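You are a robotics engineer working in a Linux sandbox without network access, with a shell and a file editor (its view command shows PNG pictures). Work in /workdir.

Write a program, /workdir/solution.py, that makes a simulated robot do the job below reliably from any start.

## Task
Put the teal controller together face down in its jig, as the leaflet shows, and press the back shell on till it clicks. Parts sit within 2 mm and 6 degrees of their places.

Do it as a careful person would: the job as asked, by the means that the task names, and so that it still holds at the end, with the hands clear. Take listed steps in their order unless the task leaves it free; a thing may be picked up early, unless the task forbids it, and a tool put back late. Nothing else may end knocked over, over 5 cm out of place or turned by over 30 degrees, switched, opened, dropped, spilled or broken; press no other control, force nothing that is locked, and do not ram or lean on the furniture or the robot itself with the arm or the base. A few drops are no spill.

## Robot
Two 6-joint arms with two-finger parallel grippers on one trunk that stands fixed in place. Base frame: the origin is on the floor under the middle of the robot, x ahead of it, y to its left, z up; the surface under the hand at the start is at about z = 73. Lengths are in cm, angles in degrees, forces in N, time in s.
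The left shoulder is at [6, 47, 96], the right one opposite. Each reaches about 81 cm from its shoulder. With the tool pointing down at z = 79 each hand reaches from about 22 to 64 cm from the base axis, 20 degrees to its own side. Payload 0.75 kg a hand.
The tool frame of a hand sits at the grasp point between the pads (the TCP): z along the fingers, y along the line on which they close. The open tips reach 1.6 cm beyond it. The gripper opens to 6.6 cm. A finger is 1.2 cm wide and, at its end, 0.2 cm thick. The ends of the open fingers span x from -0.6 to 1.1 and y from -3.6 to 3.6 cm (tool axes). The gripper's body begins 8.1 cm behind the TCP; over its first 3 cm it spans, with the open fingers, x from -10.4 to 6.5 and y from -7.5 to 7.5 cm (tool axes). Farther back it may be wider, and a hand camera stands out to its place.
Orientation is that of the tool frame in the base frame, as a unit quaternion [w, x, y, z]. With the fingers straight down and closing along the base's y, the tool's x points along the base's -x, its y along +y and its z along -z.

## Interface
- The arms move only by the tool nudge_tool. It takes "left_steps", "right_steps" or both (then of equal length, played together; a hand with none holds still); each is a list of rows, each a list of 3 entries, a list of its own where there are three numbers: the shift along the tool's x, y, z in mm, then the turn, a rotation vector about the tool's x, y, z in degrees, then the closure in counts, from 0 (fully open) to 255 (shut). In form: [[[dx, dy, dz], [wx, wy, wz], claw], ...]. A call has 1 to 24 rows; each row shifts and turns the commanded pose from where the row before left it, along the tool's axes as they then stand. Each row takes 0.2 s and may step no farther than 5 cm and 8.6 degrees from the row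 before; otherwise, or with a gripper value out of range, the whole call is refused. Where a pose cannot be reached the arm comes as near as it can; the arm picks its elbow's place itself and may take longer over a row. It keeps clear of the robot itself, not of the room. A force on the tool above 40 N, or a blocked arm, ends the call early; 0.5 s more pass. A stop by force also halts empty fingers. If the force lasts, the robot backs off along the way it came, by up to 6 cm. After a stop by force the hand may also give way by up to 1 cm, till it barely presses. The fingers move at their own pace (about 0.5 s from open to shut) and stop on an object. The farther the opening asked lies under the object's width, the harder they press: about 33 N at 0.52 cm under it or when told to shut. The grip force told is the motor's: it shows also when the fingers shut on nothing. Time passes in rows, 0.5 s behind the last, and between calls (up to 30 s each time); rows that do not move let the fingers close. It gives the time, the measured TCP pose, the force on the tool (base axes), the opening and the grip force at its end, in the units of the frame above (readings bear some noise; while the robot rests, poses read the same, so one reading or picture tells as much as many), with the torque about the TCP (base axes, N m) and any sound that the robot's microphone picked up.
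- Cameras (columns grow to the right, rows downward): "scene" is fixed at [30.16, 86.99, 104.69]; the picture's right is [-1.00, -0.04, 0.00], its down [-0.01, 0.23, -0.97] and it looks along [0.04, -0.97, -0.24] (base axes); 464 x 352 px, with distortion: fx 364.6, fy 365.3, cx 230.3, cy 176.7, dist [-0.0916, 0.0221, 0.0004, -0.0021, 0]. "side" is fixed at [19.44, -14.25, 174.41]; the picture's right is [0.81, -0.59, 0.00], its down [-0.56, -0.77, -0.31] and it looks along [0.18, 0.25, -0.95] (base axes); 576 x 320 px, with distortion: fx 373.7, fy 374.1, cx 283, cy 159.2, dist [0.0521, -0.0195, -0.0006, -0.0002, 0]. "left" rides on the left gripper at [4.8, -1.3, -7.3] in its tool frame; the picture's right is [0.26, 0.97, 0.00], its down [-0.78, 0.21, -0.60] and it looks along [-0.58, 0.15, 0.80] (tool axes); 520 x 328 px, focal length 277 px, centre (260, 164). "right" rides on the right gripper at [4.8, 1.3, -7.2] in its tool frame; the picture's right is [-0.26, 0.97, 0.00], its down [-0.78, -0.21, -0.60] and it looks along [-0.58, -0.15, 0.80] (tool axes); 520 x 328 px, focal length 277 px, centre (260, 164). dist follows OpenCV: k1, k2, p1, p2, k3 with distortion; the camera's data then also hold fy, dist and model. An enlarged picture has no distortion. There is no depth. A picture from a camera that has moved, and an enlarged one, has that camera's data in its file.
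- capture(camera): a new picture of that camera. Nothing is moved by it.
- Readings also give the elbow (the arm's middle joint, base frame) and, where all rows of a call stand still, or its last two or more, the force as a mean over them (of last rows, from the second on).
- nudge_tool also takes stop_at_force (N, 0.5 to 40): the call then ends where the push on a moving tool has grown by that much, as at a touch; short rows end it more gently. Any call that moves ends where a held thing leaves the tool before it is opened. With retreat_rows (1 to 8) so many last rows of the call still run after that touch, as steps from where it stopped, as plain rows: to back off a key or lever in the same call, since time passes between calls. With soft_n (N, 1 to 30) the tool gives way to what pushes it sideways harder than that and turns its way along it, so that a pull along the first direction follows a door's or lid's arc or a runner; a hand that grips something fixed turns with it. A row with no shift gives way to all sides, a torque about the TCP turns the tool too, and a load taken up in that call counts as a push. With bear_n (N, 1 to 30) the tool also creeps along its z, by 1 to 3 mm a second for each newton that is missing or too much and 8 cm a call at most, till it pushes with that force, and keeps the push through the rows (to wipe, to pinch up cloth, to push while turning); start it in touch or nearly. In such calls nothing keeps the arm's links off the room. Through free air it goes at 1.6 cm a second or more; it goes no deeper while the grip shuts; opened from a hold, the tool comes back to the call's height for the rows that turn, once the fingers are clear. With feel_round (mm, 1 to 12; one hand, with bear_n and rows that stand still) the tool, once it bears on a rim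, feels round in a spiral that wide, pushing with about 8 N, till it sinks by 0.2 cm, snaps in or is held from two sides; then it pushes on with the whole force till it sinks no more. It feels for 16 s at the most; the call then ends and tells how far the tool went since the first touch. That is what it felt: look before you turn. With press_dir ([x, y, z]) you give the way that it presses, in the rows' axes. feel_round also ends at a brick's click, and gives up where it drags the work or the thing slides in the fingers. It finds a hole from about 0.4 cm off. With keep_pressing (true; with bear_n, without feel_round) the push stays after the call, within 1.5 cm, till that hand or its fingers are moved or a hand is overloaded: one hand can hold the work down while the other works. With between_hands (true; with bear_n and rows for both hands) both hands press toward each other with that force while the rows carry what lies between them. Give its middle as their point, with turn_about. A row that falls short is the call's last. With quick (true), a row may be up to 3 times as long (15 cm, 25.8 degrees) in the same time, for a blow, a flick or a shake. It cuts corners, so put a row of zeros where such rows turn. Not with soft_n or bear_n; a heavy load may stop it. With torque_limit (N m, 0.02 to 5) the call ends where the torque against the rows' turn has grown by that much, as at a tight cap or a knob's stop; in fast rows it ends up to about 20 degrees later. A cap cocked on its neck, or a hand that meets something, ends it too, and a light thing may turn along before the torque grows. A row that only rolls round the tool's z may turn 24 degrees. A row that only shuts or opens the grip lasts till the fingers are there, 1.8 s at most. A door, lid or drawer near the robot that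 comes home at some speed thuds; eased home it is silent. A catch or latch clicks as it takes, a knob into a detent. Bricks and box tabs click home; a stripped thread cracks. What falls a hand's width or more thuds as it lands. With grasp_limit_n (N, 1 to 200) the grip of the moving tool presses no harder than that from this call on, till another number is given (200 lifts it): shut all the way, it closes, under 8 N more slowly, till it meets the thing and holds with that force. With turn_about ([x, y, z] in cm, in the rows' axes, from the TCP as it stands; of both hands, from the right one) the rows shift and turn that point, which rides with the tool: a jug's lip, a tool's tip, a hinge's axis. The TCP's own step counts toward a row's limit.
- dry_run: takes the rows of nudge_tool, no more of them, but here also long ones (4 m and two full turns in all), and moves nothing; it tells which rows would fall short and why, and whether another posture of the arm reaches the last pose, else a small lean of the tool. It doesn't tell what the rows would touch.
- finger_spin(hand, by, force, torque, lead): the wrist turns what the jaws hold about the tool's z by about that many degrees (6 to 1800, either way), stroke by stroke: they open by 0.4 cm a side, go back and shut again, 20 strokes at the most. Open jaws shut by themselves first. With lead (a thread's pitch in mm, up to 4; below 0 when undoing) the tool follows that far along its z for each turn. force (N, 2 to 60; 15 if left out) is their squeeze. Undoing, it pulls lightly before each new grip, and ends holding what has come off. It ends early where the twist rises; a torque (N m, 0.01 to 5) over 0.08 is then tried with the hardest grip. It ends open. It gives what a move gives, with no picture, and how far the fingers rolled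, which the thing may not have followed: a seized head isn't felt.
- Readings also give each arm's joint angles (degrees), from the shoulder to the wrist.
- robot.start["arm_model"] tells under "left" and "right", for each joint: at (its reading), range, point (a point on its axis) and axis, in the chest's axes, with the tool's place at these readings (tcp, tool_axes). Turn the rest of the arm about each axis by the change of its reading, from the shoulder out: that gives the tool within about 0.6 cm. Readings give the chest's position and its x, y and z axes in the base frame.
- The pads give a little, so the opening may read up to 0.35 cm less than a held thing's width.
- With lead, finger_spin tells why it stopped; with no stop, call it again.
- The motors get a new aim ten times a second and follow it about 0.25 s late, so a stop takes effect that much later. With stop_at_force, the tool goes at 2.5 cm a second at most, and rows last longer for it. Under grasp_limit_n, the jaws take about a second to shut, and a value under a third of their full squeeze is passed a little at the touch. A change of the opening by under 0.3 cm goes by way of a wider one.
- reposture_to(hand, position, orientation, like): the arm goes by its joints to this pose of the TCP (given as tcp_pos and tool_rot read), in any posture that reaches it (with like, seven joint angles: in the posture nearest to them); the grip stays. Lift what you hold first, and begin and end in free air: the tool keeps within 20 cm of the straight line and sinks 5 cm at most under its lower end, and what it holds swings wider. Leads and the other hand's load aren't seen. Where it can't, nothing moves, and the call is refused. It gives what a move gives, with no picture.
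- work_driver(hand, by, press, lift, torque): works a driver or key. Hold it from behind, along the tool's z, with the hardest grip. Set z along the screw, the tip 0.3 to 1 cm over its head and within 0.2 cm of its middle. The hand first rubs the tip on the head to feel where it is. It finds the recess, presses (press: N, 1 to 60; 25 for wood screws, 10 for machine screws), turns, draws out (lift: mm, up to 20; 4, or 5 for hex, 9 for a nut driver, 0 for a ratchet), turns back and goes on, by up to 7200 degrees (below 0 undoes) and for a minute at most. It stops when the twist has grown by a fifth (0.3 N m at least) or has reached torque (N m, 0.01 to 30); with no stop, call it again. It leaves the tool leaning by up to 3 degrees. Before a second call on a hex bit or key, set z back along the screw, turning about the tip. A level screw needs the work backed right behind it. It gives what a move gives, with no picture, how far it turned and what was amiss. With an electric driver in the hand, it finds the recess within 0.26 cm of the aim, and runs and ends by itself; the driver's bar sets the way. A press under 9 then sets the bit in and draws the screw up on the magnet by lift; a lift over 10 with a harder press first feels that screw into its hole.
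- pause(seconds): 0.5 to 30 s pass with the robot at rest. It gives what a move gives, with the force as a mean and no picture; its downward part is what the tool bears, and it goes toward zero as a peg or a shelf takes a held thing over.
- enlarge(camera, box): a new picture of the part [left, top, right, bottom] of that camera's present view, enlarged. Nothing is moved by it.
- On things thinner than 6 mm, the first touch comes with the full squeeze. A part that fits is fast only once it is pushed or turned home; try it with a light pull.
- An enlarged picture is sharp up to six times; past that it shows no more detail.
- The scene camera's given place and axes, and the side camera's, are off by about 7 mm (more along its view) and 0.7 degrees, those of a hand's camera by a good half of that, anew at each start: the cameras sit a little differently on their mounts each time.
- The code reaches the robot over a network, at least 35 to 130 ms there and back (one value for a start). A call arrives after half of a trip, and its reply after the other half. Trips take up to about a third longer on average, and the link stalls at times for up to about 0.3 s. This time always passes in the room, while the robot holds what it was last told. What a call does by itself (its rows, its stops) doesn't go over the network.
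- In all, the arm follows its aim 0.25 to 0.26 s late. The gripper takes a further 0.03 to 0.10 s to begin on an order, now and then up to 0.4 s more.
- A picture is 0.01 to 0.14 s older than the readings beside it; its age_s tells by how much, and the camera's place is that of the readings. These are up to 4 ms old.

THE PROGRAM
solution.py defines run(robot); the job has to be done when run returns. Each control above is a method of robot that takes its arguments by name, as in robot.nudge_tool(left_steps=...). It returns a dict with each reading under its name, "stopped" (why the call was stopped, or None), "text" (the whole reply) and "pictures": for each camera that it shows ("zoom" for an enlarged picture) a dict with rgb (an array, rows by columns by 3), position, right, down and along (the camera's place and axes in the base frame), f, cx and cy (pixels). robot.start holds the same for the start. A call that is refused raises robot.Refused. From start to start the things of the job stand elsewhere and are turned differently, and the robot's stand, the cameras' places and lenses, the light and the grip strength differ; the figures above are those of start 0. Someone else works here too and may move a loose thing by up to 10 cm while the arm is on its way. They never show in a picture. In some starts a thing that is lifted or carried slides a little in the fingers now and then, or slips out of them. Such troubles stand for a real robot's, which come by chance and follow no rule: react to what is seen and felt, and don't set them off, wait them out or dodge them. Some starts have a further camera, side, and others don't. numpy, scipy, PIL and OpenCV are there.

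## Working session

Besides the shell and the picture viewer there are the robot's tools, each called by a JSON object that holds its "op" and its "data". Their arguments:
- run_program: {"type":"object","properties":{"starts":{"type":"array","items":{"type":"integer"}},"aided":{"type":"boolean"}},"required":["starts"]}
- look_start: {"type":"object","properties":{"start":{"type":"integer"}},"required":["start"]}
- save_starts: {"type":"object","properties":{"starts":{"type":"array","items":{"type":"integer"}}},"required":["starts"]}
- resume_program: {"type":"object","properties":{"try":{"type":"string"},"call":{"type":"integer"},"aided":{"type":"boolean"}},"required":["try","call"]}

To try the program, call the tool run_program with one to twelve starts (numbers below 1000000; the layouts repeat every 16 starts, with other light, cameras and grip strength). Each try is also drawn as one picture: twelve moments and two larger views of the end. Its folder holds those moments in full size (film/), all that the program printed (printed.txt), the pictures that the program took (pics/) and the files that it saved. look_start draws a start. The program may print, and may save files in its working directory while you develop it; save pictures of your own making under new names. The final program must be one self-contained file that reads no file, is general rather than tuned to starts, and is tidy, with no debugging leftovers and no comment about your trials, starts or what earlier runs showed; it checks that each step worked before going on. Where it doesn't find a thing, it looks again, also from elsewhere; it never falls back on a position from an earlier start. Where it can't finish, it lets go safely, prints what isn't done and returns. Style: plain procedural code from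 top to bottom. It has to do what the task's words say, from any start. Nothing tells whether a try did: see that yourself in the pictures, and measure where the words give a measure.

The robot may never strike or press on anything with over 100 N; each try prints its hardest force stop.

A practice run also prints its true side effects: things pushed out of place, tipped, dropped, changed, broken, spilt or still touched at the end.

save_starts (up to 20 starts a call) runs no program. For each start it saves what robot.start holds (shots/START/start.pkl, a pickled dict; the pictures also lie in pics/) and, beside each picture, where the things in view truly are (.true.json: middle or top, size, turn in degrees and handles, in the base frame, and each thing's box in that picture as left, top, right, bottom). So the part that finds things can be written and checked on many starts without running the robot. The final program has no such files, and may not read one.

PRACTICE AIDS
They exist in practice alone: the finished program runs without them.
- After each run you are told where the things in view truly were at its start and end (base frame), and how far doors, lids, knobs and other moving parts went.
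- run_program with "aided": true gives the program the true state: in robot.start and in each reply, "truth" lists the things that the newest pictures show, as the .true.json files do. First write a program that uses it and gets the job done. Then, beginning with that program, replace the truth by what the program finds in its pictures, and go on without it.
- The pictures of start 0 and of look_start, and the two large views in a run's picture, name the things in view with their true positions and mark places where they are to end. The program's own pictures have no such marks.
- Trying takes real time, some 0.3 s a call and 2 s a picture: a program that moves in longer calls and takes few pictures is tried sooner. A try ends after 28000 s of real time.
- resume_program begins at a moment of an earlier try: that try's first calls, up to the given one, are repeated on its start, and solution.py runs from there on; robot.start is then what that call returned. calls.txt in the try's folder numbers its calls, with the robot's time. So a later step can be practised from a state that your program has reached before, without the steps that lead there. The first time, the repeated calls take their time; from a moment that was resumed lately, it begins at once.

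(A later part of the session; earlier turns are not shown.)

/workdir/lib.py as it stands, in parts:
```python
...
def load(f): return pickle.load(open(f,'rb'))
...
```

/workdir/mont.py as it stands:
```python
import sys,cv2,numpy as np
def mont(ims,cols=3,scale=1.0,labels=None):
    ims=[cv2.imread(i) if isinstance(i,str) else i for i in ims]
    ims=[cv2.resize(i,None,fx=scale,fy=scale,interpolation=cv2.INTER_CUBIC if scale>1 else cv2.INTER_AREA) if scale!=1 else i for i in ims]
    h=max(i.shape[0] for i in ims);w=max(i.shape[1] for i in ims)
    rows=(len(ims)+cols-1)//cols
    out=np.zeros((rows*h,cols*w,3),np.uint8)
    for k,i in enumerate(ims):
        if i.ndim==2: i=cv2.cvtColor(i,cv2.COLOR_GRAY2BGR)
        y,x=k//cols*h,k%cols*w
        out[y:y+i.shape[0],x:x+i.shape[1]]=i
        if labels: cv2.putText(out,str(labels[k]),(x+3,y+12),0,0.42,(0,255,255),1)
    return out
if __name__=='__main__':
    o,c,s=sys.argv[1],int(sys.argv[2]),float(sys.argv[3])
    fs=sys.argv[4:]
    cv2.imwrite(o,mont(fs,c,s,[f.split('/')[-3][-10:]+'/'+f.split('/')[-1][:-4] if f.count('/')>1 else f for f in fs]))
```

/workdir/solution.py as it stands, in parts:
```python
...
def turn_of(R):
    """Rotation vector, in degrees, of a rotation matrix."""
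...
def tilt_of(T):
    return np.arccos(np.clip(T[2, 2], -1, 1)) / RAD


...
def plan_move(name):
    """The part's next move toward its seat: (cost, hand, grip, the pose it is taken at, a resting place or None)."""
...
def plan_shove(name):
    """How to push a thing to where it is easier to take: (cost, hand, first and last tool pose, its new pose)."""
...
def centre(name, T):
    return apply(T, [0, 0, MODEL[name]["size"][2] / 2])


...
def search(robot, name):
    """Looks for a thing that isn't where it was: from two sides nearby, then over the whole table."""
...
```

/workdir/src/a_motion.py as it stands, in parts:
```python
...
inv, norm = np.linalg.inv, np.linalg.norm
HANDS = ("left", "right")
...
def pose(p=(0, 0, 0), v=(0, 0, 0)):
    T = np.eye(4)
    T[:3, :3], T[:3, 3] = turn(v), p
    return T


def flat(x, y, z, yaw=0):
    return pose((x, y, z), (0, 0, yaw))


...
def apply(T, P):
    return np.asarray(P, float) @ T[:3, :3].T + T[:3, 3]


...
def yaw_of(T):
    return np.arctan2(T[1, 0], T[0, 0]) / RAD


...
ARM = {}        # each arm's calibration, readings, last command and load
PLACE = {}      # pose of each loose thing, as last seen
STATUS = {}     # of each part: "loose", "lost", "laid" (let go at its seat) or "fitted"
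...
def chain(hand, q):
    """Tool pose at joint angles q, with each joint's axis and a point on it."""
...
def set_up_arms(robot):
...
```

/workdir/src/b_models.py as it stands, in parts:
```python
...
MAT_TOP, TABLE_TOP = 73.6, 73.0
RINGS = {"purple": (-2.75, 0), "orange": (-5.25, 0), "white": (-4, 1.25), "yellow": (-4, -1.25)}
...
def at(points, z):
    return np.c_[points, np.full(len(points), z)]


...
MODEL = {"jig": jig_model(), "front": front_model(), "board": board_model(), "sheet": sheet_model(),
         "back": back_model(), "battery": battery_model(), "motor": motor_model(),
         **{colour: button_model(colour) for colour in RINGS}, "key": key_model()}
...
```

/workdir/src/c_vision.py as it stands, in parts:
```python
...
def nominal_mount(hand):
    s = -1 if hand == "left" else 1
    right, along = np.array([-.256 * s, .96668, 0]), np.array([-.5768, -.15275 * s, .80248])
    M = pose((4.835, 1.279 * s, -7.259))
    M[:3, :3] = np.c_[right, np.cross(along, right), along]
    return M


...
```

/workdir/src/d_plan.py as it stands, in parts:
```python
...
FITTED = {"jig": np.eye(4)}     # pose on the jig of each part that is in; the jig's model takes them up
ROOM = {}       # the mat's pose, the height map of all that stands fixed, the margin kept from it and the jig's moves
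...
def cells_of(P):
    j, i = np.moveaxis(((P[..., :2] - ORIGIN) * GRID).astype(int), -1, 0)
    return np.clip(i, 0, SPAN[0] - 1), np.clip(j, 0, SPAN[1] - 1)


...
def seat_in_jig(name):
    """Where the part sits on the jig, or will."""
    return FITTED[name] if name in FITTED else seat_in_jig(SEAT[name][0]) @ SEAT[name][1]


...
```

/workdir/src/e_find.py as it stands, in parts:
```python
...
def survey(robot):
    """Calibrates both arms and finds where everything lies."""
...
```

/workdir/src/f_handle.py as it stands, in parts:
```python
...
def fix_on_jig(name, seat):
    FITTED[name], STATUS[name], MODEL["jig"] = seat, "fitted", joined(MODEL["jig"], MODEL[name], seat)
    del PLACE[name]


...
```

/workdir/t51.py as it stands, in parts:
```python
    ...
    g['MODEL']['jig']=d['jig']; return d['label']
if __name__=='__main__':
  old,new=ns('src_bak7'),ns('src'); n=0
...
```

```bash
cd /workdir && sed -n 870,1080p solution.py; cat t53.py
```

```text
def grips(width, level, lowest, depth, squeeze, azimuths=(0, 180), spots=((0, 0),), leans=range(-20, 46, 5), best=15, extra=0, fits=True):
    """Tool poses in a thing's frame that pinch it at the height level, leaning about the closing line.

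    depth: how far up the finger it is pinched; lowest: the fingertips stay above that; best: the favoured lean;
    extra: added to their cost; fits: the thing can be put into its seat with them, not only carried.
    """
    found = []
    for azimuth, (x, y), lean in itertools.product(azimuths, spots, leans):
        up = depth if abs(lean) > 50 else min(depth, (level - lowest - .5 * abs(np.sin(lean * RAD))) / np.cos(lean * RAD))
        T = flat(x, y, level, azimuth) @ DOWN @ pose(v=(0, lean, 0)) @ pose((.07 * up - .35, 0, up - 1.6))
        cost = ((lean - best) / (20 if lean > best else 16)) ** 2 + .3 * (abs(x) + abs(y) > 0) + extra
        found.append(dict(pose=T, width=width, squeeze=squeeze, cost=cost, fits=fits))
    return found


def button_grips():
    return (grips(1.4, 1.125, .3, .25, 25, (0,), leans=range(-50, 51, 5), best=10)
            + grips(1.4, 1.125, 0, .25, 25, (0,), leans=range(60, 121, 10), best=80, fits=False)
            + grips(1.4, 1.125, 0, .25, 25, (0,), leans=range(-120, -59, 10), best=-80, fits=False)
            + grips(1.1, .35, 0, .25, 25, (0,), leans=(135, 140, 145, 215, 220, 225), best=180, fits=False))


STEEP, ANY = (-45, -35, -25, 50, 55, 60), range(-60, 61, 10)
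GRIPS = {"jig": grips(1.38, 1.45, .8, .4, 30, (90, 270), itertools.product((-4.1, 4.1), (-3.65, 3.65)))
         + grips(1.38, 1.45, .8, .4, 30, spots=((-7.75, 0), (7.75, 0))),
         "front": grips(5.8, .65, .2, .25, 20, spots=((0, 0), (-2, 0), (2, 0))),
         "back": grips(5.8, .55, .15, .25, 20, (0,), ((0, 0), (-2, 0), (2, 0))),
         "sheet": grips(4.4, .08, -.22, .26, 14, spots=((0, 0), (-1.2, 0), (1.2, 0))) + grips(4.4, .08, .03, .3, 14, extra=8),
         "board": grips(4.8, .08, -.2, .24, 20, spots=((0, 0), (-1.2, 0), (1.2, 0))) + grips(4.8, .08, .03, .24, 20, extra=8)
         + grips(4.1, .4, .18, .2, 25, (90, 270), [(-4, 0)], extra=3) + grips(3.08, .4, .18, .2, 25, (90, 270), [(4.2, 0)], extra=3),
         "battery": grips(2.6, .45, .17, .2, 12) + grips(3.6, .65, .45, .2, 12, (90, 270), extra=6)
         + grips(2.6, .55, .17, .2, 12, leans=STEEP, fits=False) + grips(3.6, .55, .17, .2, 12, (90, 270), leans=ANY, fits=False),
         "motor": grips(1.4, .55, .2, .2, 14) + grips(2.6, .8, .5, .2, 14, (90, 270), extra=6)
         + grips(1.4, .65, .2, .2, 14, leans=STEEP, fits=False) + grips(2.6, .55, .2, .2, 14, (90, 270), leans=ANY, fits=False),
         "key": grips(2.9, 1.125, .3, .28, 25, range(0, 90, 15), leans=range(-30, 6, 5), best=-3)
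         + grips(2.9, 1.125, .3, .28, 25, range(0, 90, 15), leans=range(10, 51, 10), best=0, fits=False),
         **{colour: button_grips() for colour in RINGS}}

# part: (what it goes into, its pose there, and the heights above that at which it enters, is surely in and is let go)
SEAT = {"front": ("jig", flat(0, 0, 1.07), .8, .5, .1), "key": ("front", flat(4, 0, -.35), 1.05, .7, .55),
        **{colour: ("front", flat(x, y, -.35), 1.05, .65, .52) for colour, (x, y) in RINGS.items()},
        "sheet": ("front", flat(0, 0, .85), 1.05, .77, .66), "board": ("front", flat(0, 0, 1.2), .7, .42, .42),
        "battery": ("board", flat(-4, 0, .16), .4, .15, .08), "motor": ("board", flat(4.2, 0, .16), .4, .15, .08),
        "back": ("front", flat(0, 0, 1.1), .4, .2, .2)}


def cells_of(P):
    j, i = np.moveaxis(((P[..., :2] - ORIGIN) * GRID).astype(int), -1, 0)
    return np.clip(i, 0, SPAN[0] - 1), np.clip(j, 0, SPAN[1] - 1)


def lay_ground(mat, leaflet=(-60, 60)):
    """The table, the mat, the robot's platform and, as a slope behind the mat between two of its x, the leaflet."""
    X, Y = np.meshgrid(*[ORIGIN[k] + np.arange(SPAN[1 - k]) / GRID for k in (0, 1)])
    x, y, _ = np.moveaxis(apply(inv(mat), np.dstack([X, Y, X])), -1, 0)
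    slope = np.clip((y - 16.5) * 1.45, 0, 27) * ((x > leaflet[0]) & (x < leaflet[1]) | (y > 22))
    ground = np.where((abs(x) < 36) & (abs(y) < 16), MAT_TOP, TABLE_TOP + slope)
    ROOM.update(mat=mat, ground=np.where(X < 17, 88, ground).astype(np.float32))


def obstacles(without=None, also=()):
    """Height maps of all but one thing, widened by 0.1, 0.4 and 1.5 cm. also: (name, pose) of things to come."""
    H = ROOM["ground"].copy()
    for name, T in (*PLACE.items(), *also):
        if name not in (without, ARM["left"]["load"], ARM["right"]["load"]) and STATUS.get(name) != "lost":
            P = apply(T, MODEL[name]["skin"])
            np.maximum.at(H, cells_of(P), P[:, 2].astype(np.float32))
    return [cv2.dilate(H, np.ones((n, n))) for n in (3, 9, 31)]


BODY = np.array([[x, y, z] for x, z in ((6.5, -6.5), (6.5, -9), (2, -5.5), (-2, -5.5), (-4, -8.1), (-7, -9.5), (-10.4, -10.8), (-10.4, -14))
                 for y in np.linspace(-7.5, 7.5, 7)] + list(itertools.product((-4, 4), (-4, 4), (-14, -18, -22))))
CORE = np.where(abs(BODY[:, :1]) > 5, BODY * [1, .4, 1], BODY)      # the same with the camera brackets no wider than they are


def clearance(tools, points, heights, margins=0):
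    """Least height of the tool's points over a height map, for each tool pose."""
    P = points @ np.swapaxes(tools[..., :3, :3], -1, -2) + tools[..., None, :3, 3]
    return (P[..., 2] - heights[cells_of(P)] - margins).min(-1)


def finger_clearance(tools, openings, heights):
    """The same for the fingers, less a margin that grows from their tips up, where no camera guides them."""
    points = np.vstack([finger_points(min(opening, FULL_OPEN)) for opening in openings])
    return clearance(tools, points, heights, np.maximum(-.35 * points[:, 2], 0))


def strain(hand, tools):
    """How awkward the tool poses are for the arm; infinite where it can't take them."""
    q = joints_for(hand, tools)
    margin = np.minimum(q - LOW, HIGH - q)
    cost = (np.maximum(50 - q[..., 2], 0) / 11) ** 2 + (np.maximum(q[..., 2] - 125, 0) / 10) ** 2
    cost += (np.maximum(15 - margin, 0) ** 2 / 100 + np.maximum(6 - margin, 0) ** 2 / 2).sum(-1)
    return np.select([margin.min(-1) > 0, margin.min(-1) > -2], [cost, cost + LAST_RESORT], np.inf)


def twins(name, T):
    """The poses in which the thing looks the same as in T."""
    return T[..., None, :, :] @ np.array([flat(0, 0, 0, a) for a in range(0, 360, MODEL[name]["period"] or 15)])


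def nearest_twin(name, T, like):
    return min(twins(name, T), key=lambda twin: norm(turn_of(like[:3, :3].T @ twin[:3, :3])))


def crowding(tools, maps):
    """Cost of the room that the tool poses leave the gripper's body: none where it is ample, infinite where it would touch."""
    return np.select([clearance(tools, BODY, maps[2]) > .5, clearance(tools, CORE, maps[1]) > .8], [0, LAST_RESORT], np.inf)


def cramp(tools, width, maps):
    """How awkward the room makes the tool poses for fingers that hold this width; infinite where they don't fit."""
    tight, loose = (finger_clearance(tools, (width, width + .6), heights) for heights in maps[:2])
    return (tools[:, 2, 1] / .15) ** 2 + np.where(tight > 0, np.clip(-3 * loose, 0, 1.5), np.inf) + crowding(tools, maps)


def grip_costs(hand, name, T, choices, maps=None):
    """Cost of having the thing at the pose(s) T in each of the grips, for each of its twins."""
    tools = twins(name, T)[..., None, :, :] @ np.array([g["pose"] for g in choices])
    cost = strain(hand, tools) + strain(hand, raised(tools, HOVER + 1)) / 4
    if maps is not None:
        for width in {g["width"] for g in choices}:
            which = np.isfinite(cost) & [g["width"] == width for g in choices]
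            cost[which] += cramp(tools[which], width, maps)
    return cost


def fitting(name):
    return [g for g in GRIPS[name] if g["fits"]]


def least_cost(name, T, choices, maps=None):
    """Cost of the best way of having the thing in a hand at the pose(s) T."""
    own = [g["cost"] for g in choices]
    return np.min([(grip_costs(hand, name, T, choices, maps) + own).min((-2, -1)) for hand in HANDS], 0)


def best_move(name, start, goal, maps, choices, hands=HANDS):
    """The cheapest way of taking the thing from start to goal in one hand: (cost, hand, grip, start's twin)."""
    moves = []
    for hand in hands:
        take, give = (grip_costs(hand, name, T, choices, maps) for T in (start, goal))
        cost = take + give.min(0) + [g["cost"] for g in choices]
        twin, k = np.unravel_index(cost.argmin(), cost.shape)
        moves.append((cost[twin, k], hand, choices[k], twins(name, start)[twin]))
    return min(moves, key=lambda move: move[0])


def free_mat(name, poses, maps, gap):
    """Which of the level poses leave the thing on the bare mat, with a gap all round."""
    free = cv2.distanceTransform((abs(maps[0] - MAT_TOP) < .05).astype(np.uint8), cv2.DIST_L2, 5) / GRID
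    a, b, _ = MODEL[name]["size"]
    spine = at(np.linspace([b - a, 0], [a - b, 0], 5), 0)
    return clearance(poses * [[1], [1], [0], [1]], spine, -free) > b + gap


def resting_places(name, maps, lying):
    """Poses in which the thing could be put down on a free part of the mat, upright or on its side."""
    yaws = range(0, 360 if lying else MODEL[name]["period"] or 1, 15)
    poses = np.array([ROOM["mat"] @ flat(x, y, 0, yaw) for x in range(-32, 33, 2) for y in range(-14, 15) for yaw in yaws])
    poses = poses[free_mat(name, poses, maps, 1 + lying)]
    poses = np.random.default_rng(0).permutation(poses)[:2500]
    return poses @ pose((0, 0, MODEL[name]["size"][0]), (0, 90, 0)) if lying else poses


def plan_stop(name, start, maps, choices, holder=None, lying=False):
    """The best move from start to a resting place on the way to the seat: (cost, hand, grip, start's twin, place).

    holder: the hand that has the thing already.
    """
    goal, stops = raised(goal_of(name), SEAT[name][4]), resting_places(name, maps, lying)

    def leg(T, choices):
        least = np.full(len(stops), np.inf)
        for hand in HANDS:
            for grip, cost in zip(choices, grip_costs(hand, name, T, choices, maps).min(0)):
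                if np.isfinite(cost):
                    least = np.minimum(least, grip_costs(hand, name, stops, [grip]).min((1, 2)) + cost + grip["cost"])
        return least

    onward = np.minimum(leg(goal, fitting(name)), 25 + least_cost(name, stops, fitting(name)[::7]))
    rough = grip_costs(holder, name, stops, choices).min((1, 2)) if holder else leg(start, choices)
    rough = rough + onward + .01 * norm(stops[:, :2, 3] - start[:2, 3], axis=1)
    plans = [(np.inf, None, None, None, None)]
    for k in np.argsort(rough)[:200]:
        if np.isfinite(rough[k]) and np.isfinite([plan[0] for plan in plans]).sum() < 12:
            first = best_move(name, stops[k] if holder else start, stops[k], maps, choices, [holder] if holder else HANDS)
            second = min(best_move(name, stops[k], goal, maps, fitting(name))[0], 25 + least_cost(name, stops[k], fitting(name), maps))
            plans.append((first[0] + second + (9 if name in ON_PINS else 4), *first[1:], stops[k]))
    best = min(plans, key=lambda plan: plan[0])
    if best[0] > LAST_RESORT and name in RINGS and not lying:
        return min(best, plan_stop(name, start, maps, choices, holder, True), key=lambda plan: plan[0])
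    return best


def on_ground(name, T):
    """The pose T, raised if it reaches into the ground."""
    skin = apply(T, MODEL[name]["skin"])
    return raised(T, max(np.median(ROOM["ground"][cells_of(skin)]) - skin[:, 2].min(), 0))


def plan_move(name):
    """The part's next move toward its seat: (cost, hand, grip, the pose it is taken at, a resting place or None)."""
    start, goal, maps = on_ground(name, PLACE[name]), raised(goal_of(name), SEAT[name][4]), obstacles(name)
    if distance_to_seat(name) < 1.5 and not is_small(name):     # the fingers pass the jig there as they did when they let go
        start = raised(start, max(goal[2, 3] + .15 - start[2, 3], 0))
    direct = best_move(name, start, goal, maps, fitting(name)) + (None,)
    return direct if direct[0] <= 6 else min(direct, plan_stop(name, start, maps, GRIPS[name]), key=lambda plan: plan[0])

# rebuild the program's state of a built run from its saved pictures
from lib import *
import lib
from PIL import Image
run='runs/051_start171'; st=load('shots/171/start.pkl')
fs=sorted(f for f in glob.glob(run+'/pics/*.png') if '/000_' not in f)
def pic(f): return dict(json.load(open(f[:-3]+'json')),rgb=np.array(Image.open(f).convert('RGB')))
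class R:
    start=st; k=0
    def nxt(s):
        f=fs[s.k]; s.k+=1; p=pic(f); return {'pictures':{'zoom':p,'left':p,'right':p}}
    def capture(s,**k): return s.nxt()
    def enlarge(s,**k): return s.nxt()
r=R(); set_up_arms(r)
for h in HANDS:
    p=st['pictures'][h]; T=pose(p['position']); T[:3,:3]=np.c_[p['right'],p['down'],p['along']]; T=T@inv(nominal_mount(h))
    ARM[h]['shifts']=[T[:3,3]-chain(h,ARM[h]['q'])[0][:3,3]]; ARM[h]['fresh']=False; print(ARM[h]['shifts'])
lib.travel=lambda *a,**k: None
print(survey(r),r.k,fs[r.k-1])
for h in HANDS: print(h,ARM[h]['cal'])
for n,T in PLACE.items(): print(n,T[:3,3],yaw_of(T))
PLACE['jig']=flat(54.3,-7.7,73.6,-95)
for n in ('front','key',*RINGS): fix_on_jig(n,seat_in_jig(n) @ flat(0,0,0,0))
r.k=fs.index(run+'/pics/581_zoom.png'); ARM['right']['opening']=6.6
v=snap(r,'right'); T,seen,share,_=fit(v,MODEL['jig'],inv(camera(v))@PLACE['jig'],[.6,.6,.4,1,1,2],.4); print(twist(inv(PLACE['jig'])@camera(v)@T),seen,share)
PLACE['jig']=camera(v)@T
ROOM['home']=ROOM['left at']=PLACE['jig']; ROOM['slides']=6
np.maximum.at(ROOM["ground"], cells_of(apply(PLACE['sheet'], MODEL['sheet']["skin"] * [1, .6, 0])), MAT_TOP + .9)
PLACE['sheet']=raised(goal_of('sheet'),.5); STATUS['sheet']='laid'
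pickle.dump(dict(ARM=ARM,STATUS=STATUS,PLACE=PLACE,ROOM=ROOM,FITTED=FITTED,jig=MODEL['jig'],calls=565,label='x'),open(run+'/cp565.pkl','wb'))
lib.log=print; lib.shown=lambda v,m,T,t: print(t); lib.STATE=dict(truth={}); lib.look_aslant=lambda *a: None
r.k=fs.index(run+'/pics/617_zoom.png')
snap(r,'right'); r.k-=1; ARM['left']['q']=joints_for('left',flat(28,40,100)@DOWN)
check_seat(r,'sheet'); print(STATUS['sheet'],PLACE['sheet'][:3,3],tilt_of(PLACE['sheet']))
```

{"op": "save_starts", "data": {"starts": [199,203]}}

```text
shots/199: start.pkl, pics/000_scene.true.json, pics/000_right.true.json, pics/000_left.true.json, pics/000_side.true.json
shots/203: start.pkl, pics/000_scene.true.json, pics/000_right.true.json, pics/000_left.true.json, pics/000_side.true.json
```

```bash
cd /workdir && sed -n 1284,1336p solution.py; sed -n 1594,1742p solution.py; sed -n 1987,2033p solution.py; cat lib.py; cat stub.py
```

```text
def recognise(view, name, hypotheses, reach, covers=()):
    """Looks for the thing in a view. hypotheses: (guessed poses, slack of the fit, handicap).

    Returns what was found, the best first: dicts of quality, pose and the details of the fit.
    """
    m, cam = MODEL[name], camera(view)
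    cell = .16 if m["size"][0] > 3 or reach > 4 else .08
    enough = .25 if name == "jig" and reach < 2 else .45        # of its edges in sight
    middle = apply(hypotheses[0][0][0], [0, 0, m["face"]])
    top, found = top_view([view], middle, [reach + norm(m["size"]) + 1.5] * 2, cell), []
    for guesses, slack, handicap in hypotheses:
        starts = [T for _, T in scan(top, m, guesses, (reach, reach), keep=1 if handicap else 3)]
        for guess in starts + [guesses[len(guesses) // 2]] * (not handicap):
            T = fit(view, m, inv(cam) @ guess, slack, cell * 1.5, covers)[0]
            if name == "key" and tilt_of(guess) < 45 and slack[5] > 5:
                T = align_cross(view, T)
            T, seen, share, information = fit(view, m, T, slack, .06, covers)
            paint = paint_match(view, m, T, covers)
            skin = apply(cam @ T, m["skin"][::7])
            sunk = (min(ROOM["ground"][cells_of(skin)].min(), MAT_TOP) - skin[:, 2].min()) * (name != "jig")
            quality = seen + .15 * np.clip(paint, 0, .6) - handicap - max(enough - share, 0) - .2 * max(sunk - .3, 0)
            found.append(dict(quality=quality, pose=cam @ T, seen=seen, paint=paint, share=share, information=information))
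    return sorted(found, key=lambda f: -f["quality"])


def is_ring(view, T):
    """Whether what looks like a button at the pose T in the camera's frame has a hole, as an empty seat does."""
    hole = dict(edges=rim(circle(0, 0, .52), 1.2), drums=())
    return T[:3, 2] @ T[:3, 3] < -.5 * norm(T[:3, 3]) and fit(view, hole, T, [.05] * 6, .06)[1] > .62


def glance(robot, hand, name, hypotheses, reach, least=.72, points=None):
    """Takes a close picture of where the thing is thought to be. Returns what was found there, or None."""
    guesses = hypotheses[0][0]
    view = snap(robot, hand, corners(name, guesses[len(guesses) // 2], reach * .7) if points is None else points)
    if ARM[hand]["load"] not in (None, name):
        hide_load(view)
    covers = [] if name in ("jig", ARM[hand]["load"]) else [("jig", inv(camera(view)) @ PLACE["jig"])]
    found = recognise(view, name, hypotheses, reach, covers)
    if not found or found[0]["quality"] < least:
        return None
    best = dict(found[0], view=view)
    if name in RINGS:       # glare and shadow may take a button's colour away, but they give it no other
        T = inv(camera(view)) @ best["pose"]
        plain = all(paint_match(view, MODEL[other], T) < .3 for other in RINGS if other not in (name, "white"))
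        suits = plain if name == "white" else best["paint"] > 0 or plain and best["seen"] > .78 and STATUS[name] != "lost"
        suits = suits and not is_ring(view, T)
    else:
        suits = best["paint"] > 0 or best["seen"] > .78
    return best if suits or name == ARM[hand]["load"] else None

def check_load(robot, hand):
    """Looks how the hand's load sits in the fingers, and notes that. Returns whether it showed there."""
    arm = ARM[hand]
    name, tool = arm["load"], tool_at(hand)
    pinched = apply(inv(arm["gripped"]), PINCH)

    def look(angles, slack, reach):
        poses = [tool @ pose(PINCH, (0, angle, 0)) @ pose(-np.array(PINCH)) @ arm["held"] for angle in angles]
        found = glance(robot, hand, name, [(turned(name, T, 4), slack, .04 * (len(poses) > 1)) for T in poses], reach, .6)
        if found:       # it can't move along the closing line, and any other long way needs a clear sighting
            spot = apply(inv(tool) @ found["pose"], pinched)
            if abs(spot[1]) < .35 and (found["quality"] > .72 or norm(spot - apply(arm["held"], pinched)) < .35):
                return found
        return None

    tilt = .4 if name in RINGS or name == "motor" else 2
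    found = look([0], [.2, .2, .2, tilt, tilt, 6], .3)
    if not found or found["quality"] < .8 and not is_small(name):
        found = max(found, look([0, -13, 13, -26, 26, -40, 40], [.5, .5, .5, 6, 6, 10], 1.2), key=lambda f: f["quality"] if f else 0)
    if found:
        held = inv(tool_at(hand, found["view"]["q"])) @ found["pose"]
        if is_small(name):      # a picture tells the distance of a small thing less well than the grip did
            ray = (PINCH - mount(hand)[:3, 3]) / norm(PINCH - mount(hand)[:3, 3])
            held = pose(-ray * np.clip(.7 * ray @ (apply(held, pinched) - PINCH), -.2, .2)) @ held
        if name == "key" and arm["held"] is not arm["gripped"]:     # only the first look has bare mat behind its cross
            held = held @ flat(0, 0, 0, -yaw_of(inv(arm["held"]) @ held))
        arm["held"] = held
    return bool(found)


def inch_up(robot, hand, height):
    """Raises the hand a little, leading its joints farther and farther till they have come along."""
    arm, goal = ARM[hand], raised(tool_at(hand), height)
    q = joints_for(hand, goal)
    slide(robot, hand, q - arm["q"], .5, free=False)
    for _ in range(4):
        if tool_at(hand)[2, 3] < goal[2, 3] - .08:
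            send(robot, hand, [arm["aim"] + q - arm["q"]], .5)


def work_free(robot, hand, opening):
    """Opens the fingers inside the front shell and raises them bit by bit, till they can spread without wedging in it."""
    arm = ARM[hand]

    def spreads_to(opening):
        set_fingers(robot, hand, opening)
        return arm["opening"] > opening - .12

    if spreads_to(opening):
        inch_up(robot, hand, .5)
    for _ in range(4):
        if spreads_to(arm["width"] + .95):
            return
        set_fingers(robot, hand, max(arm["opening"] - .15, arm["width"] + .05))
        inch_up(robot, hand, .5)


def let_go(robot, hand, status="loose", rise=HOVER):
    """Opens the fingers a little and draws them off upward."""
    arm, name = ARM[hand], ARM[hand]["load"]
    note_release(hand, status)
    if distance_to_seat(name) < 1.5 and name in (*ON_PINS, *RINGS):
        work_free(robot, hand, arm["width"] + .6 if name in RINGS else arm["opening"] + .34)
    else:
        set_fingers(robot, hand, arm["width"] + .6)
    lift(robot, hand, rise)


def pick(robot, hand, name, grip, start):
    """Takes the thing up, and puts it back if it slides to the fingertips. Returns whether the hand holds it."""
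    arm, before = ARM[hand], PLACE[name]
    askew = name == "back" and distance_to_seat(name) < 1.5
    if not approach(robot, hand, name, grip, start):
        return False
    if askew:       # the shell hides the jig, which was last seen together with it
        relative = twist(inv(before) @ PLACE["jig"])
        PLACE["jig"] = flat(*PLACE[name][:3, 3], yaw_of(PLACE[name])) @ flat(*relative[:3], yaw_of(inv(before) @ PLACE["jig"]))
    set_fingers(robot, hand, 0, grasp_limit_n=grip["squeeze"])
    held = nearest_twin(name, inv(tool_at(hand)) @ PLACE[name], inv(grip["pose"]))
    held[1, 3] = inv(grip["pose"])[1, 3]
    arm.update(load=name, held=held, gripped=held, width=grip["width"])
    if name in ON_PINS and abs(PLACE[name][2, 3] - MAT_TOP - .9) < .35 and distance_to_seat(name) > 8:
        np.maximum.at(ROOM["ground"], cells_of(apply(PLACE[name], MODEL[name]["skin"] * [1, .6, 0])), MAT_TOP + .9)
    if abs(arm["opening"] - grip["width"] + .1) < .45:
        lift(robot, hand, 1.5)
        if check_load(robot, hand) and apply(arm["held"] @ inv(held), PINCH)[2] < PINCH[2] + .4:
            return True
        lift(robot, hand, PLACE[name][2, 3] - (tool_at(hand) @ arm["held"])[2, 3])
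    let_go(robot, hand)
    return False


def put_down(robot, hand):
    """Sets the held thing down where it can be taken up again in a better grip, or else where it was taken from."""
    arm, name = ARM[hand], ARM[hand]["load"]
    lift(robot, hand, 1)
    grip = dict(pose=inv(arm["held"]) @ pose((0, 0, -1)), width=arm["width"], cost=0)
    stop = plan_stop(name, tool_at(hand) @ arm["held"], obstacles(), [grip], hand)[4]
    stop = on_ground(name, PLACE[name]) if stop is None else stop
    stop = twins(name, stop)[grip_costs(hand, name, stop, [grip], obstacles()).argmin()]
    travel(robot, hand, raised(stop, 2.5) @ inv(arm["held"]))
    check_load(robot, hand)
    settle(robot, hand, raised(stop, .5) @ inv(arm["held"]), (.4, .4, .2, 3), arm["held"][:3, 3])
    sink(robot, hand, .9)
    ease(robot, hand)
    let_go(robot, hand)


def shove(robot, name, dearest):
    """Pushes a thing that is hard to take to where it isn't. Returns False where all ways to cost more than dearest."""
    cost, hand, first, last, end = plan_shove(name)
    if cost >= dearest:
        return False
    before = PLACE[name]
    make_room(robot, hand)
    travel(robot, hand, raised(first, HOVER), claw=250)
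    examine(robot, hand, name, before)
    shift = pose(centre(name, PLACE[name]) - centre(name, before))
    settle(robot, hand, shift @ raised(first, .5), (.3, .3, .2, 3), TIP)
    settle(robot, hand, shift @ first, (.3, .3, .1, 3), TIP)
    follow(robot, hand, line(hand, tool_at(hand), shift @ last), .6)
    PLACE[name], STATUS[name] = shift @ end, "lost"
    follow(robot, hand, line(hand, tool_at(hand), pose((first - last)[:3, 3] / 5 + [0, 0, HOVER]) @ tool_at(hand)), 1)
    return True


def slide_jig(robot, goal):
    """Slides the jig to a pose nearby, by one of its posts. Returns whether it set about it."""
    shell = (7.05, 2.95, max(MODEL["jig"]["size"][2], 2.5))
    choices = [g for g in GRIPS["jig"] if not (abs(apply(g["pose"], finger_points(2))) < shell).all(1).any()]
    cost, hand, grip, start = best_move("jig", on_ground("jig", PLACE["jig"]), goal, obstacles("jig"), choices)
    if cost > LAST_RESORT:
        return False
    grip["cost"] += 1
    ROOM["slides"] += 1
    if approach(robot, hand, "jig", grip, start):
        set_fingers(robot, hand, 0, grasp_limit_n=grip["squeeze"])
        move = flat(*goal[:2, 3], 0, yaw_of(goal)) @ inv(flat(*PLACE["jig"][:2, 3], 0, yaw_of(PLACE["jig"])))
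        before = tool_at(hand)
        with suppress(Mishap):
            follow(robot, hand, line(hand, before, move @ before), .5)
        PLACE["jig"] = ROOM["left at"] = tool_at(hand) @ inv(before) @ PLACE["jig"]
        set_fingers(robot, hand, grip["width"] + 1)
        lift(robot, hand, HOVER)
        look_aslant(robot, hand, centre("jig", PLACE["jig"]))
        if not examine(robot, hand, "jig", PLACE["jig"], 3):
            STATUS["jig"] = "lost"
    return True

def recover(robot):
    """Gets the hands into free air after a mishap."""
    for hand, arm in ARM.items():
        if arm["troubled"]:
            arm["troubled"] = False
            ease(robot, hand)
            lift(robot, hand, 2.5)


def fetch(robot, name):
    """Takes a loose part a step toward its seat."""
    awkward = least_cost(name, raised(goal_of(name), SEAT[name][4]), fitting(name), obstacles(name)) > 10
    handier = handier_place() if (awkward or name == "front") and ROOM["slides"] < 6 else None
    if handier is not None and slide_jig(robot, handier):
        return
    cost, hand, grip, start, stop = plan_move(name)
    if np.isinf(cost):
        if not shove(robot, name, cost):        # it may lie otherwise than it seemed to
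            STATUS[name] = "laid" if distance_to_seat(name) < .3 else "lost"
        return
    taking = least_cost(name, start, GRIPS[name], obstacles(name))
    if taking > 16 and distance_to_seat(name) > 3 and shove(robot, name, taking - 5):
        return
    grip["cost"] += .5      # so that another try, if one is needed, goes a little otherwise
    if pick(robot, hand, name, grip, start) and stop is not None:
        put_down(robot, hand)


def busy_hand():
    return next((hand for hand in HANDS if ARM[hand]["load"]), None)


def bring_out(robot, name):
    """Moves a part to a free place now if the filled jig would hem it in."""
    for _ in range(4):
        with suppress(Mishap):
            recover(robot)
            if busy_hand():
                put_down(robot, busy_hand())
            elif STATUS[name] == "loose" and hemmed_in(name):
                cost, hand, grip, start, _ = plan_stop(name, on_ground(name, PLACE[name]), obstacles(name), GRIPS[name])
                if np.isfinite(cost) and pick(robot, hand, name, grip, start):
                    put_down(robot, hand)
            else:
                return


import glob,pickle,json,time,os,sys
for _f in sorted(glob.glob('/workdir/src/[a-y]_*.py')): exec(compile(open(_f).read(),_f,'exec'))
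from mont import mont
def log(*a): pass
def checkpoint(a): pass
def trace(*a): pass
def shown(*a): pass
np.set_printoptions(precision=2,suppress=True,linewidth=200)
TRUE={'controller jig':'jig','front shell':'front','main board':'board','rubber key sheet':'sheet','back shell':'back','pouch battery':'battery','vibration motor':'motor','direction key':'key',
 **{c+' pad button':c for c in RINGS}}
def load(f): return pickle.load(open(f,'rb'))
def true_pose(t): return flat(t['centre'][0],t['centre'][1],t['foot_top_z'][0],t['yaw'])
def truth(s):
    T={}
    for f in glob.glob(f'/workdir/shots/{s}/pics/*.true.json'):
        for t in json.load(open(f))['things']:
            if t['name'] in TRUE: T[TRUE[t['name']]]=true_pose(t)
    return T
def draw(view,items,scale=1,dim=True):
    im=np.clip(view['image'],0,255).astype('u1')[...,::-1].copy()
    if dim: im[view['free']==0]=(im[view['free']==0]*.6+[0,0,50]).astype('u1')
    im=cv2.resize(im,None,fx=scale,fy=scale,interpolation=cv2.INTER_CUBIC)
    for m,T,col in items:
        m=MODEL[m] if isinstance(m,str) else m
        P,_=edge_points(m,inv(T)[:3,3],max(4*norm(T[:3,3])/view['f']/scale,.02))
        for u in pixels(view,apply(T,P))*scale:
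            if 0<=u[0]<im.shape[1] and 0<=u[1]<im.shape[0]: im[int(u[1]),int(u[0])]=col
    return im
def offline(true_cal=True):
    X,MM=load('/workdir/v/calx.pkl')
    for h in HANDS:
        cal=np.zeros(18)
        if true_cal:
            cal=X[h][:18].copy(); cal[12:]=twist(inv(nominal_mount(h))@MM[h]@pose(cal[12:15],cal[15:]))
        ARM[h]=dict(cal=cal,shifts=[],focal=276.7,balance=np.ones(3,"f4"),load=None)
def old_view(f):
    d=load(f); take_readings(d['read'])
    h=min(HANDS,key=lambda h:norm(d['position']-np.array(d['read'][h+'_tcp_pos'])))
    v=dict(hand=h,q=ARM[h]['q'].copy(),opening=ARM[h]['opening'],f=d['f'],centre=np.array([d['cx'],d['cy']]),image=np.array(d['rgb'],np.float32))
    v['free']=unhidden(v); return v
def review(f):
    d=load(f); v=d['view']
    for h in HANDS:
        ARM.setdefault(h,dict(shifts=[],focal=276.7,balance=np.ones(3,'f4'),load=None))
        ARM[h]['cal']=d['cal'][h]
        if 'bal' in d: ARM[h]['balance']=d['bal'][h]
        ARM[h]['load'],ARM[h]['held']=d.get('held',{}).get(h,(None,None))
    v['image']=v['image'].astype('f4'); v['free']=unhidden(v)
    MODEL['jig']=jig_model(); FITTED.clear(); FITTED['jig']=np.eye(4)
    for n,T in d.get('fitted',{}).items():
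        if n!='jig': FITTED[n]=T; MODEL['jig']=joined(MODEL['jig'],MODEL[n],T)
    if ARM[v['hand']]['load'] not in (None,d.get('name')): hide_load(v)
    return d,v
lay_ground(flat(43,0,MAT_TOP,-90)); ROOM['ground'][:]=TABLE_TOP
import glob
for _f in sorted(glob.glob('/workdir/src/[a-y]_*.py'))+['/workdir/harness.py']+glob.glob('/workdir/exp.py'): exec(compile(open(_f).read(),_f,'exec'))
```

```bash
cd /workdir && cat > t55.py <<'E'
from lib import *
import lib
from PIL import Image
run='runs/055_start199'; st=load('shots/199/start.pkl')
fs=sorted(f for f in glob.glob(run+'/pics/*.png') if '/000_' not in f)
def pic(f): return dict(json.load(open(f[:-3]+'json')),rgb=np.array(Image.open(f).convert('RGB')))
class R:
    start=st; k=0
    def nxt(s):
        f=fs[s.k]; s.k+=1; p=pic(f); return {'pictures':{'zoom':p,'left':p,'right':p}}
    def capture(s,**k): return s.nxt()
    def enlarge(s,**k): return s.nxt()
r=R(); set_up_arms(r)
for h in HANDS:
    p=st['pictures'][h]; T=pose(p['position']); T[:3,:3]=np.c_[p['right'],p['down'],p['along']]; T=T@inv(nominal_mount(h))
    ARM[h]['shifts']=[T[:3,3]-chain(h,ARM[h]['q'])[0][:3,3]]; ARM[h]['fresh']=False; print(ARM[h]['shifts'])
lib.travel=lambda *a,**k: None
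print(survey(r),r.k,fs[r.k-1])
for h in HANDS: print(h,ARM[h]['cal'])
for n,T in PLACE.items(): print(n,T[:3,3],yaw_of(T))
for n in ('front','key',*RINGS): fix_on_jig(n,seat_in_jig(n) @ flat(0,0,0,0))
ROOM['home']=ROOM['left at']=PLACE['jig']; ROOM.setdefault('slides',6)
np.maximum.at(ROOM["ground"], cells_of(apply(PLACE['sheet'], MODEL['sheet']["skin"] * [1, .6, 0])), MAT_TOP + .9)
pickle.dump(dict(ARM=ARM,STATUS=STATUS,PLACE=PLACE,ROOM=ROOM,FITTED=FITTED,jig=MODEL['jig'],calls=333,label='x'),open(run+'/cp333.pkl','wb'))
E
time python3 t55.py; sed -n 318,350p runs/055_start199/calls.txt | tr '\n' ';'
```

```text
[array([ 0.1 ,  0.1 , -0.02])]
[array([ 0.01,  0.06, -0.01])]
True 26 runs/055_start199/pics/096_zoom.png
left [ 0.65 -0.62  0.68 -1.29 -1.07  2.14 -0.09 -0.02  0.34  0.63  0.11 -0.04 -0.32 -0.42  0.25  0.2   0.02 -0.22]
right [-0.08 -1.07  0.43 -0.32  0.98 -3.05  0.01  0.12 -0.08 -0.44  0.4  -0.    0.06 -0.05  0.21  0.5   0.35  0.2 ]
jig [ 46.73 -11.1   73.6 ] -90.2408802416414
front [34.  23.2 73.6] -47.14285714285714
board [ 52.2 -30.6  74.5] -99.47368421052633
sheet [35.  -9.  74.5] -94.99999999999999
back [ 41.  -29.2  73.6] -94.28571428571429
battery [ 42.4 -40.8  73.6] -30.00000000000001
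motor [ 28.2 -31.6  73.6] -149.99999999999997
purple [ 38.8 -17.6  73.6] -90.0
orange [43.8 12.4 73.6] -90.0
white [ 29.2 -12.8  73.6] -90.0
yellow [40.4  1.4 73.6] -90.0
key [32.2  9.  73.6] -135.0
318 519.4 s nudge_tool;319 521.1 s nudge_tool;320 522.3 s nudge_tool;321 522.3 s capture;322 525.4 s nudge_tool;323 526.7 s nudge_tool;324 528.4 s nudge_tool;325 529.9 s nudge_tool;326 529.9 s capture;327 530.9 s enlarge;328 531.2 s enlarge;329 535.0 s nudge_tool;330 535.1 s capture;331 535.9 s enlarge;332 536.3 s enlarge;333 540.3 s nudge_tool;334 540.3 s capture;335 541.1 s enlarge;336 541.5 s enlarge;337 542.6 s enlarge;338 543.1 s enlarge;339 544.7 s enlarge;340 545.1 s enlarge;341 549.3 s nudge_tool;342 549.3 s capture;343 550.0 s enlarge;344 554.2 s nudge_tool;345 554.2 s capture;346 555.0 s enlarge;347 555.5 s enlarge;348 559.2 s nudge_tool;349 559.2 s capture;350 560.2 s enlarge;
real	0m19.218s
user	0m19.192s
sys	0m0.612s
```

```bash
cd /workdir && cat > t56.py <<'E'
from lib import *
import lib
from PIL import Image
run='runs/055_start199'; st=load('shots/199/start.pkl')
fs=sorted(f for f in glob.glob(run+'/pics/*.png') if '/000_' not in f)
def pic(f): return dict(json.load(open(f[:-3]+'json')),rgb=np.array(Image.open(f).convert('RGB')))
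class R:
    start=st; k=0
    def nxt(s):
        f=fs[s.k]; s.k+=1; p=pic(f); print('   pic',f.split('/')[-1]); return {'pictures':{'zoom':p,'left':p,'right':p}}
    def capture(s,**k): return s.nxt()
    def enlarge(s,**k): return s.nxt()
r=R(); set_up_arms(r)
cp=load(run+'/cp333.pkl')
for k in ('ARM','STATUS','PLACE','ROOM','FITTED'): globals()[k].clear(); globals()[k].update(cp[k])
MODEL['jig']=cp['jig']
lib.travel=lambda *a,**k: None
ARM['right']['opening']=6.6
def go(n): r.k=fs.index(glob.glob(run+f'/pics/{n}_*.png')[0])
if __name__=='__main__':
    rec=lib.recognise
    def rec2(view,name,hyp,reach,covers=()):
        f=rec(view,name,hyp,reach,covers)
        for x in f[:3]: print('      ',name,len(hyp),'q %.2f seen %.2f share %.2f paint %.2f'%(x['quality'],x['seen'],x['share'],x['paint']),centre(name,x['pose']),turn_of(flat(0,0,0,-yaw_of(x['pose']))[:3,:3]@x['pose'][:3,:3]),round(yaw_of(x['pose'])))
        return f
    lib.recognise=rec2
    go(368); PLACE['sheet']=flat(41,-9,74.5,-90)
    print(search(r,'sheet'))
    print(PLACE['sheet'],tilt_of(PLACE['sheet']))
    t=time.time(); m=plan_move('sheet'); print(m[0],m[1],time.time()-t, plan_shove('sheet')[0])
    pickle.dump(PLACE['sheet'],open('sheet199.pkl','wb'))
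E
time python3 t56.py; sed -n 1115,1152p solution.py
```

```text
   pic 368_right.png
   pic 369_zoom.png
       sheet 1 q 0.72 seen 0.73 share 0.40 paint 1.00 [42.68 -8.11 73.29] [ 0.27  0.36 -0.  ] -91
       sheet 1 q 0.63 seen 0.72 share 0.38 paint 1.00 [42.66 -8.18 73.14] [-1.19  2.13  0.02] -91
       sheet 1 q 0.59 seen 0.52 share 0.84 paint 0.43 [42.42 -8.63 74.73] [ 2.35 -1.1   0.02] -85
   pic 370_zoom.png
       sheet 11 q 0.77 seen 0.73 share 1.00 paint 0.47 [42.37 -8.71 75.19] [-34.2    0.13   0.04] 90
       sheet 11 q 0.68 seen 0.61 share 0.81 paint 0.73 [42.62 -8.56 74.28] [16.69  3.06 -0.45] -91
       sheet 11 q 0.63 seen 0.70 share 0.88 paint 1.00 [42.28 -8.61 74.22] [31.31  3.72 -1.04] -91
   pic 372_right.png
       sheet 1 q 0.60 seen 0.51 share 0.99 paint 1.00 [30.67 -6.55 74.4 ] [ 0.86  1.28 -0.01] 172
       sheet 1 q 0.59 seen 0.50 share 1.00 paint 1.00 [30.43 -6.   73.29] [-1.08  1.04  0.01] 166
       sheet 1 q 0.59 seen 0.50 share 1.00 paint 1.00 [30.43 -6.   73.29] [-1.08  1.04  0.01] 166
   pic 373_zoom.png
       sheet 11 q 0.55 seen 0.49 share 0.74 paint 1.00 [31.1  -7.68 74.26] [-11.21   3.86   0.38] 151
       sheet 11 q 0.55 seen 0.46 share 0.76 paint 1.00 [30.47 -7.68 73.12] [ 3.35 -0.91  0.03] -23
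       sheet 11 q 0.54 seen 0.45 share 0.68 paint 1.00 [30.81 -7.15 75.37] [-2.35 -4.03 -0.08] -8
   pic 374_zoom.png
       sheet 1 q 0.58 seen 0.49 share 0.90 paint 0.86 [45.95 -7.21 75.76] [ 0.64 -0.22  0.  ] 135
       sheet 1 q 0.55 seen 0.46 share 0.66 paint 1.00 [44.67 -5.44 75.04] [ 0.89  1.47 -0.01] 128
       sheet 1 q 0.54 seen 0.47 share 0.59 paint 0.48 [44.37 -8.23 74.76] [ 0.17 -1.79  0.  ] 122
   pic 376_right.png
       sheet 11 q 0.71 seen 0.62 share 0.62 paint 1.00 [46.46 -6.18 76.66] [ 0.84  3.94 -0.03] -78
       sheet 11 q 0.71 seen 0.62 share 0.72 paint 1.00 [46.6  -7.57 76.78] [ 0.73  8.23 -0.05] -97
       sheet 11 q 0.64 seen 0.55 share 0.79 paint 1.00 [44.22 -8.09 74.74] [ 0.4   7.42 -0.03] 120
   pic 377_zoom.png
   pic 378_zoom.png
       sheet 1 q 0.78 seen 0.69 share 0.51 paint 0.66 [42.74 -8.45 73.9 ] [ 1.88 -0.42  0.01] -90
       sheet 1 q 0.74 seen 0.73 share 0.41 paint 0.59 [42.64 -8.6  73.69] [ 8.19  0.87 -0.06] -90
       sheet 1 q 0.55 seen 0.75 share 0.38 paint 1.00 [42.58 -8.24 72.57] [-0.3   1.88  0.  ] -91
   pic 379_zoom.png
       sheet 11 q 0.90 seen 0.84 share 1.00 paint 0.80 [42.26 -8.75 75.18] [37.56 -0.35  0.12] -90
       sheet 11 q 0.90 seen 0.84 share 1.00 paint 0.80 [42.25 -8.75 75.18] [37.56 -0.07  0.02] -90
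       sheet 11 q 0.90 seen 0.84 share 1.00 paint 0.80 [42.26 -8.75 75.18] [37.56 -0.11  0.04] -90
True
[[-0.    0.79 -0.61 42.37]
 [-1.    0.    0.01 -8.75]
 [ 0.01  0.61  0.79 75.02]
 [ 0.    0.    0.    1.  ]] 37.56623040092879
inf left 0.7374486923217773 inf


def fingertip_poses(point):
    """Tool poses that have the tip of the shut fingers at the point."""
    return np.array([flat(*point, azimuth) @ DOWN @ pose(v=(0, lean, 0)) @ pose(-np.array(TIP))
                     for azimuth in range(0, 360, 15) for lean in range(-30, 46, 5)])


def plan_shove(name):
    """How to push a thing to where it is easier to take: (cost, hand, first and last tool pose, its new pose)."""
    T = on_ground(name, PLACE[name])
    maps, with_it = obstacles(name), obstacles()
    skin, middle, upright = apply(T, MODEL[name]["skin"]), centre(name, T), fingertip_poses((0, 0, 0))
    climb = .8 if 10 < tilt_of(T) < 45 else .2      # a thing that leans on a step can be pushed up it
    plans = [(np.inf, None, None, None, None)]
    for angle, length in itertools.product(range(0, 360, 20), (3, 6, 10)):
        way, side, _ = turn([0, 0, angle]).T
        end = flat(*(middle + way * length)[:2], MAT_TOP, yaw_of(T)) if tilt_of(T) < 45 else pose(way * length) @ T
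        swept = np.array([pose(way * s) for s in np.arange(1, length)])
        if clearance(swept, skin[::5], maps[0]).min() < -climb or not free_mat(name, flat(*end[:3, 3], yaw_of(T)), maps, .8):
            continue
        strip = skin[abs((skin - middle) @ side) < .5]
        rear = strip[strip @ way < (strip @ way).min() + .3]
        edge = np.r_[(middle + way * ((rear - middle) @ way).min())[:2], rear[:, 2].mean() - .1]
        onward = least_cost(name, end, GRIPS[name], maps) + length / 3
        for hand, gap in itertools.product(HANDS, (1, 1.8, 2.6)) if np.isfinite(onward) else ():
            first = pose(edge - way * gap) @ upright
            last = pose(way * (gap + length - .6)) @ first
            cost = onward + gap + strain(hand, first) + strain(hand, raised(first, HOVER)) + strain(hand, last) + 10 * (1 + first[:, 2, 2])
            k = np.flatnonzero(np.isfinite(cost))
            for tools, heights in ((first, with_it), (last, maps), (pose(way * (gap + length) / 2) @ first, maps)):
                cost[k] += np.where(finger_clearance(tools[k], [0], heights[0]) > 0, crowding(tools[k], heights), np.inf)
                k = np.flatnonzero(np.isfinite(cost))
            plans += [(cost[i], hand, first[i], last[i], end) for i in k]
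    return min(plans, key=lambda plan: plan[0])


# ---------------------------------------------------------------- moving
real	0m7.388s
user	0m7.454s
sys	0m0.351s
```

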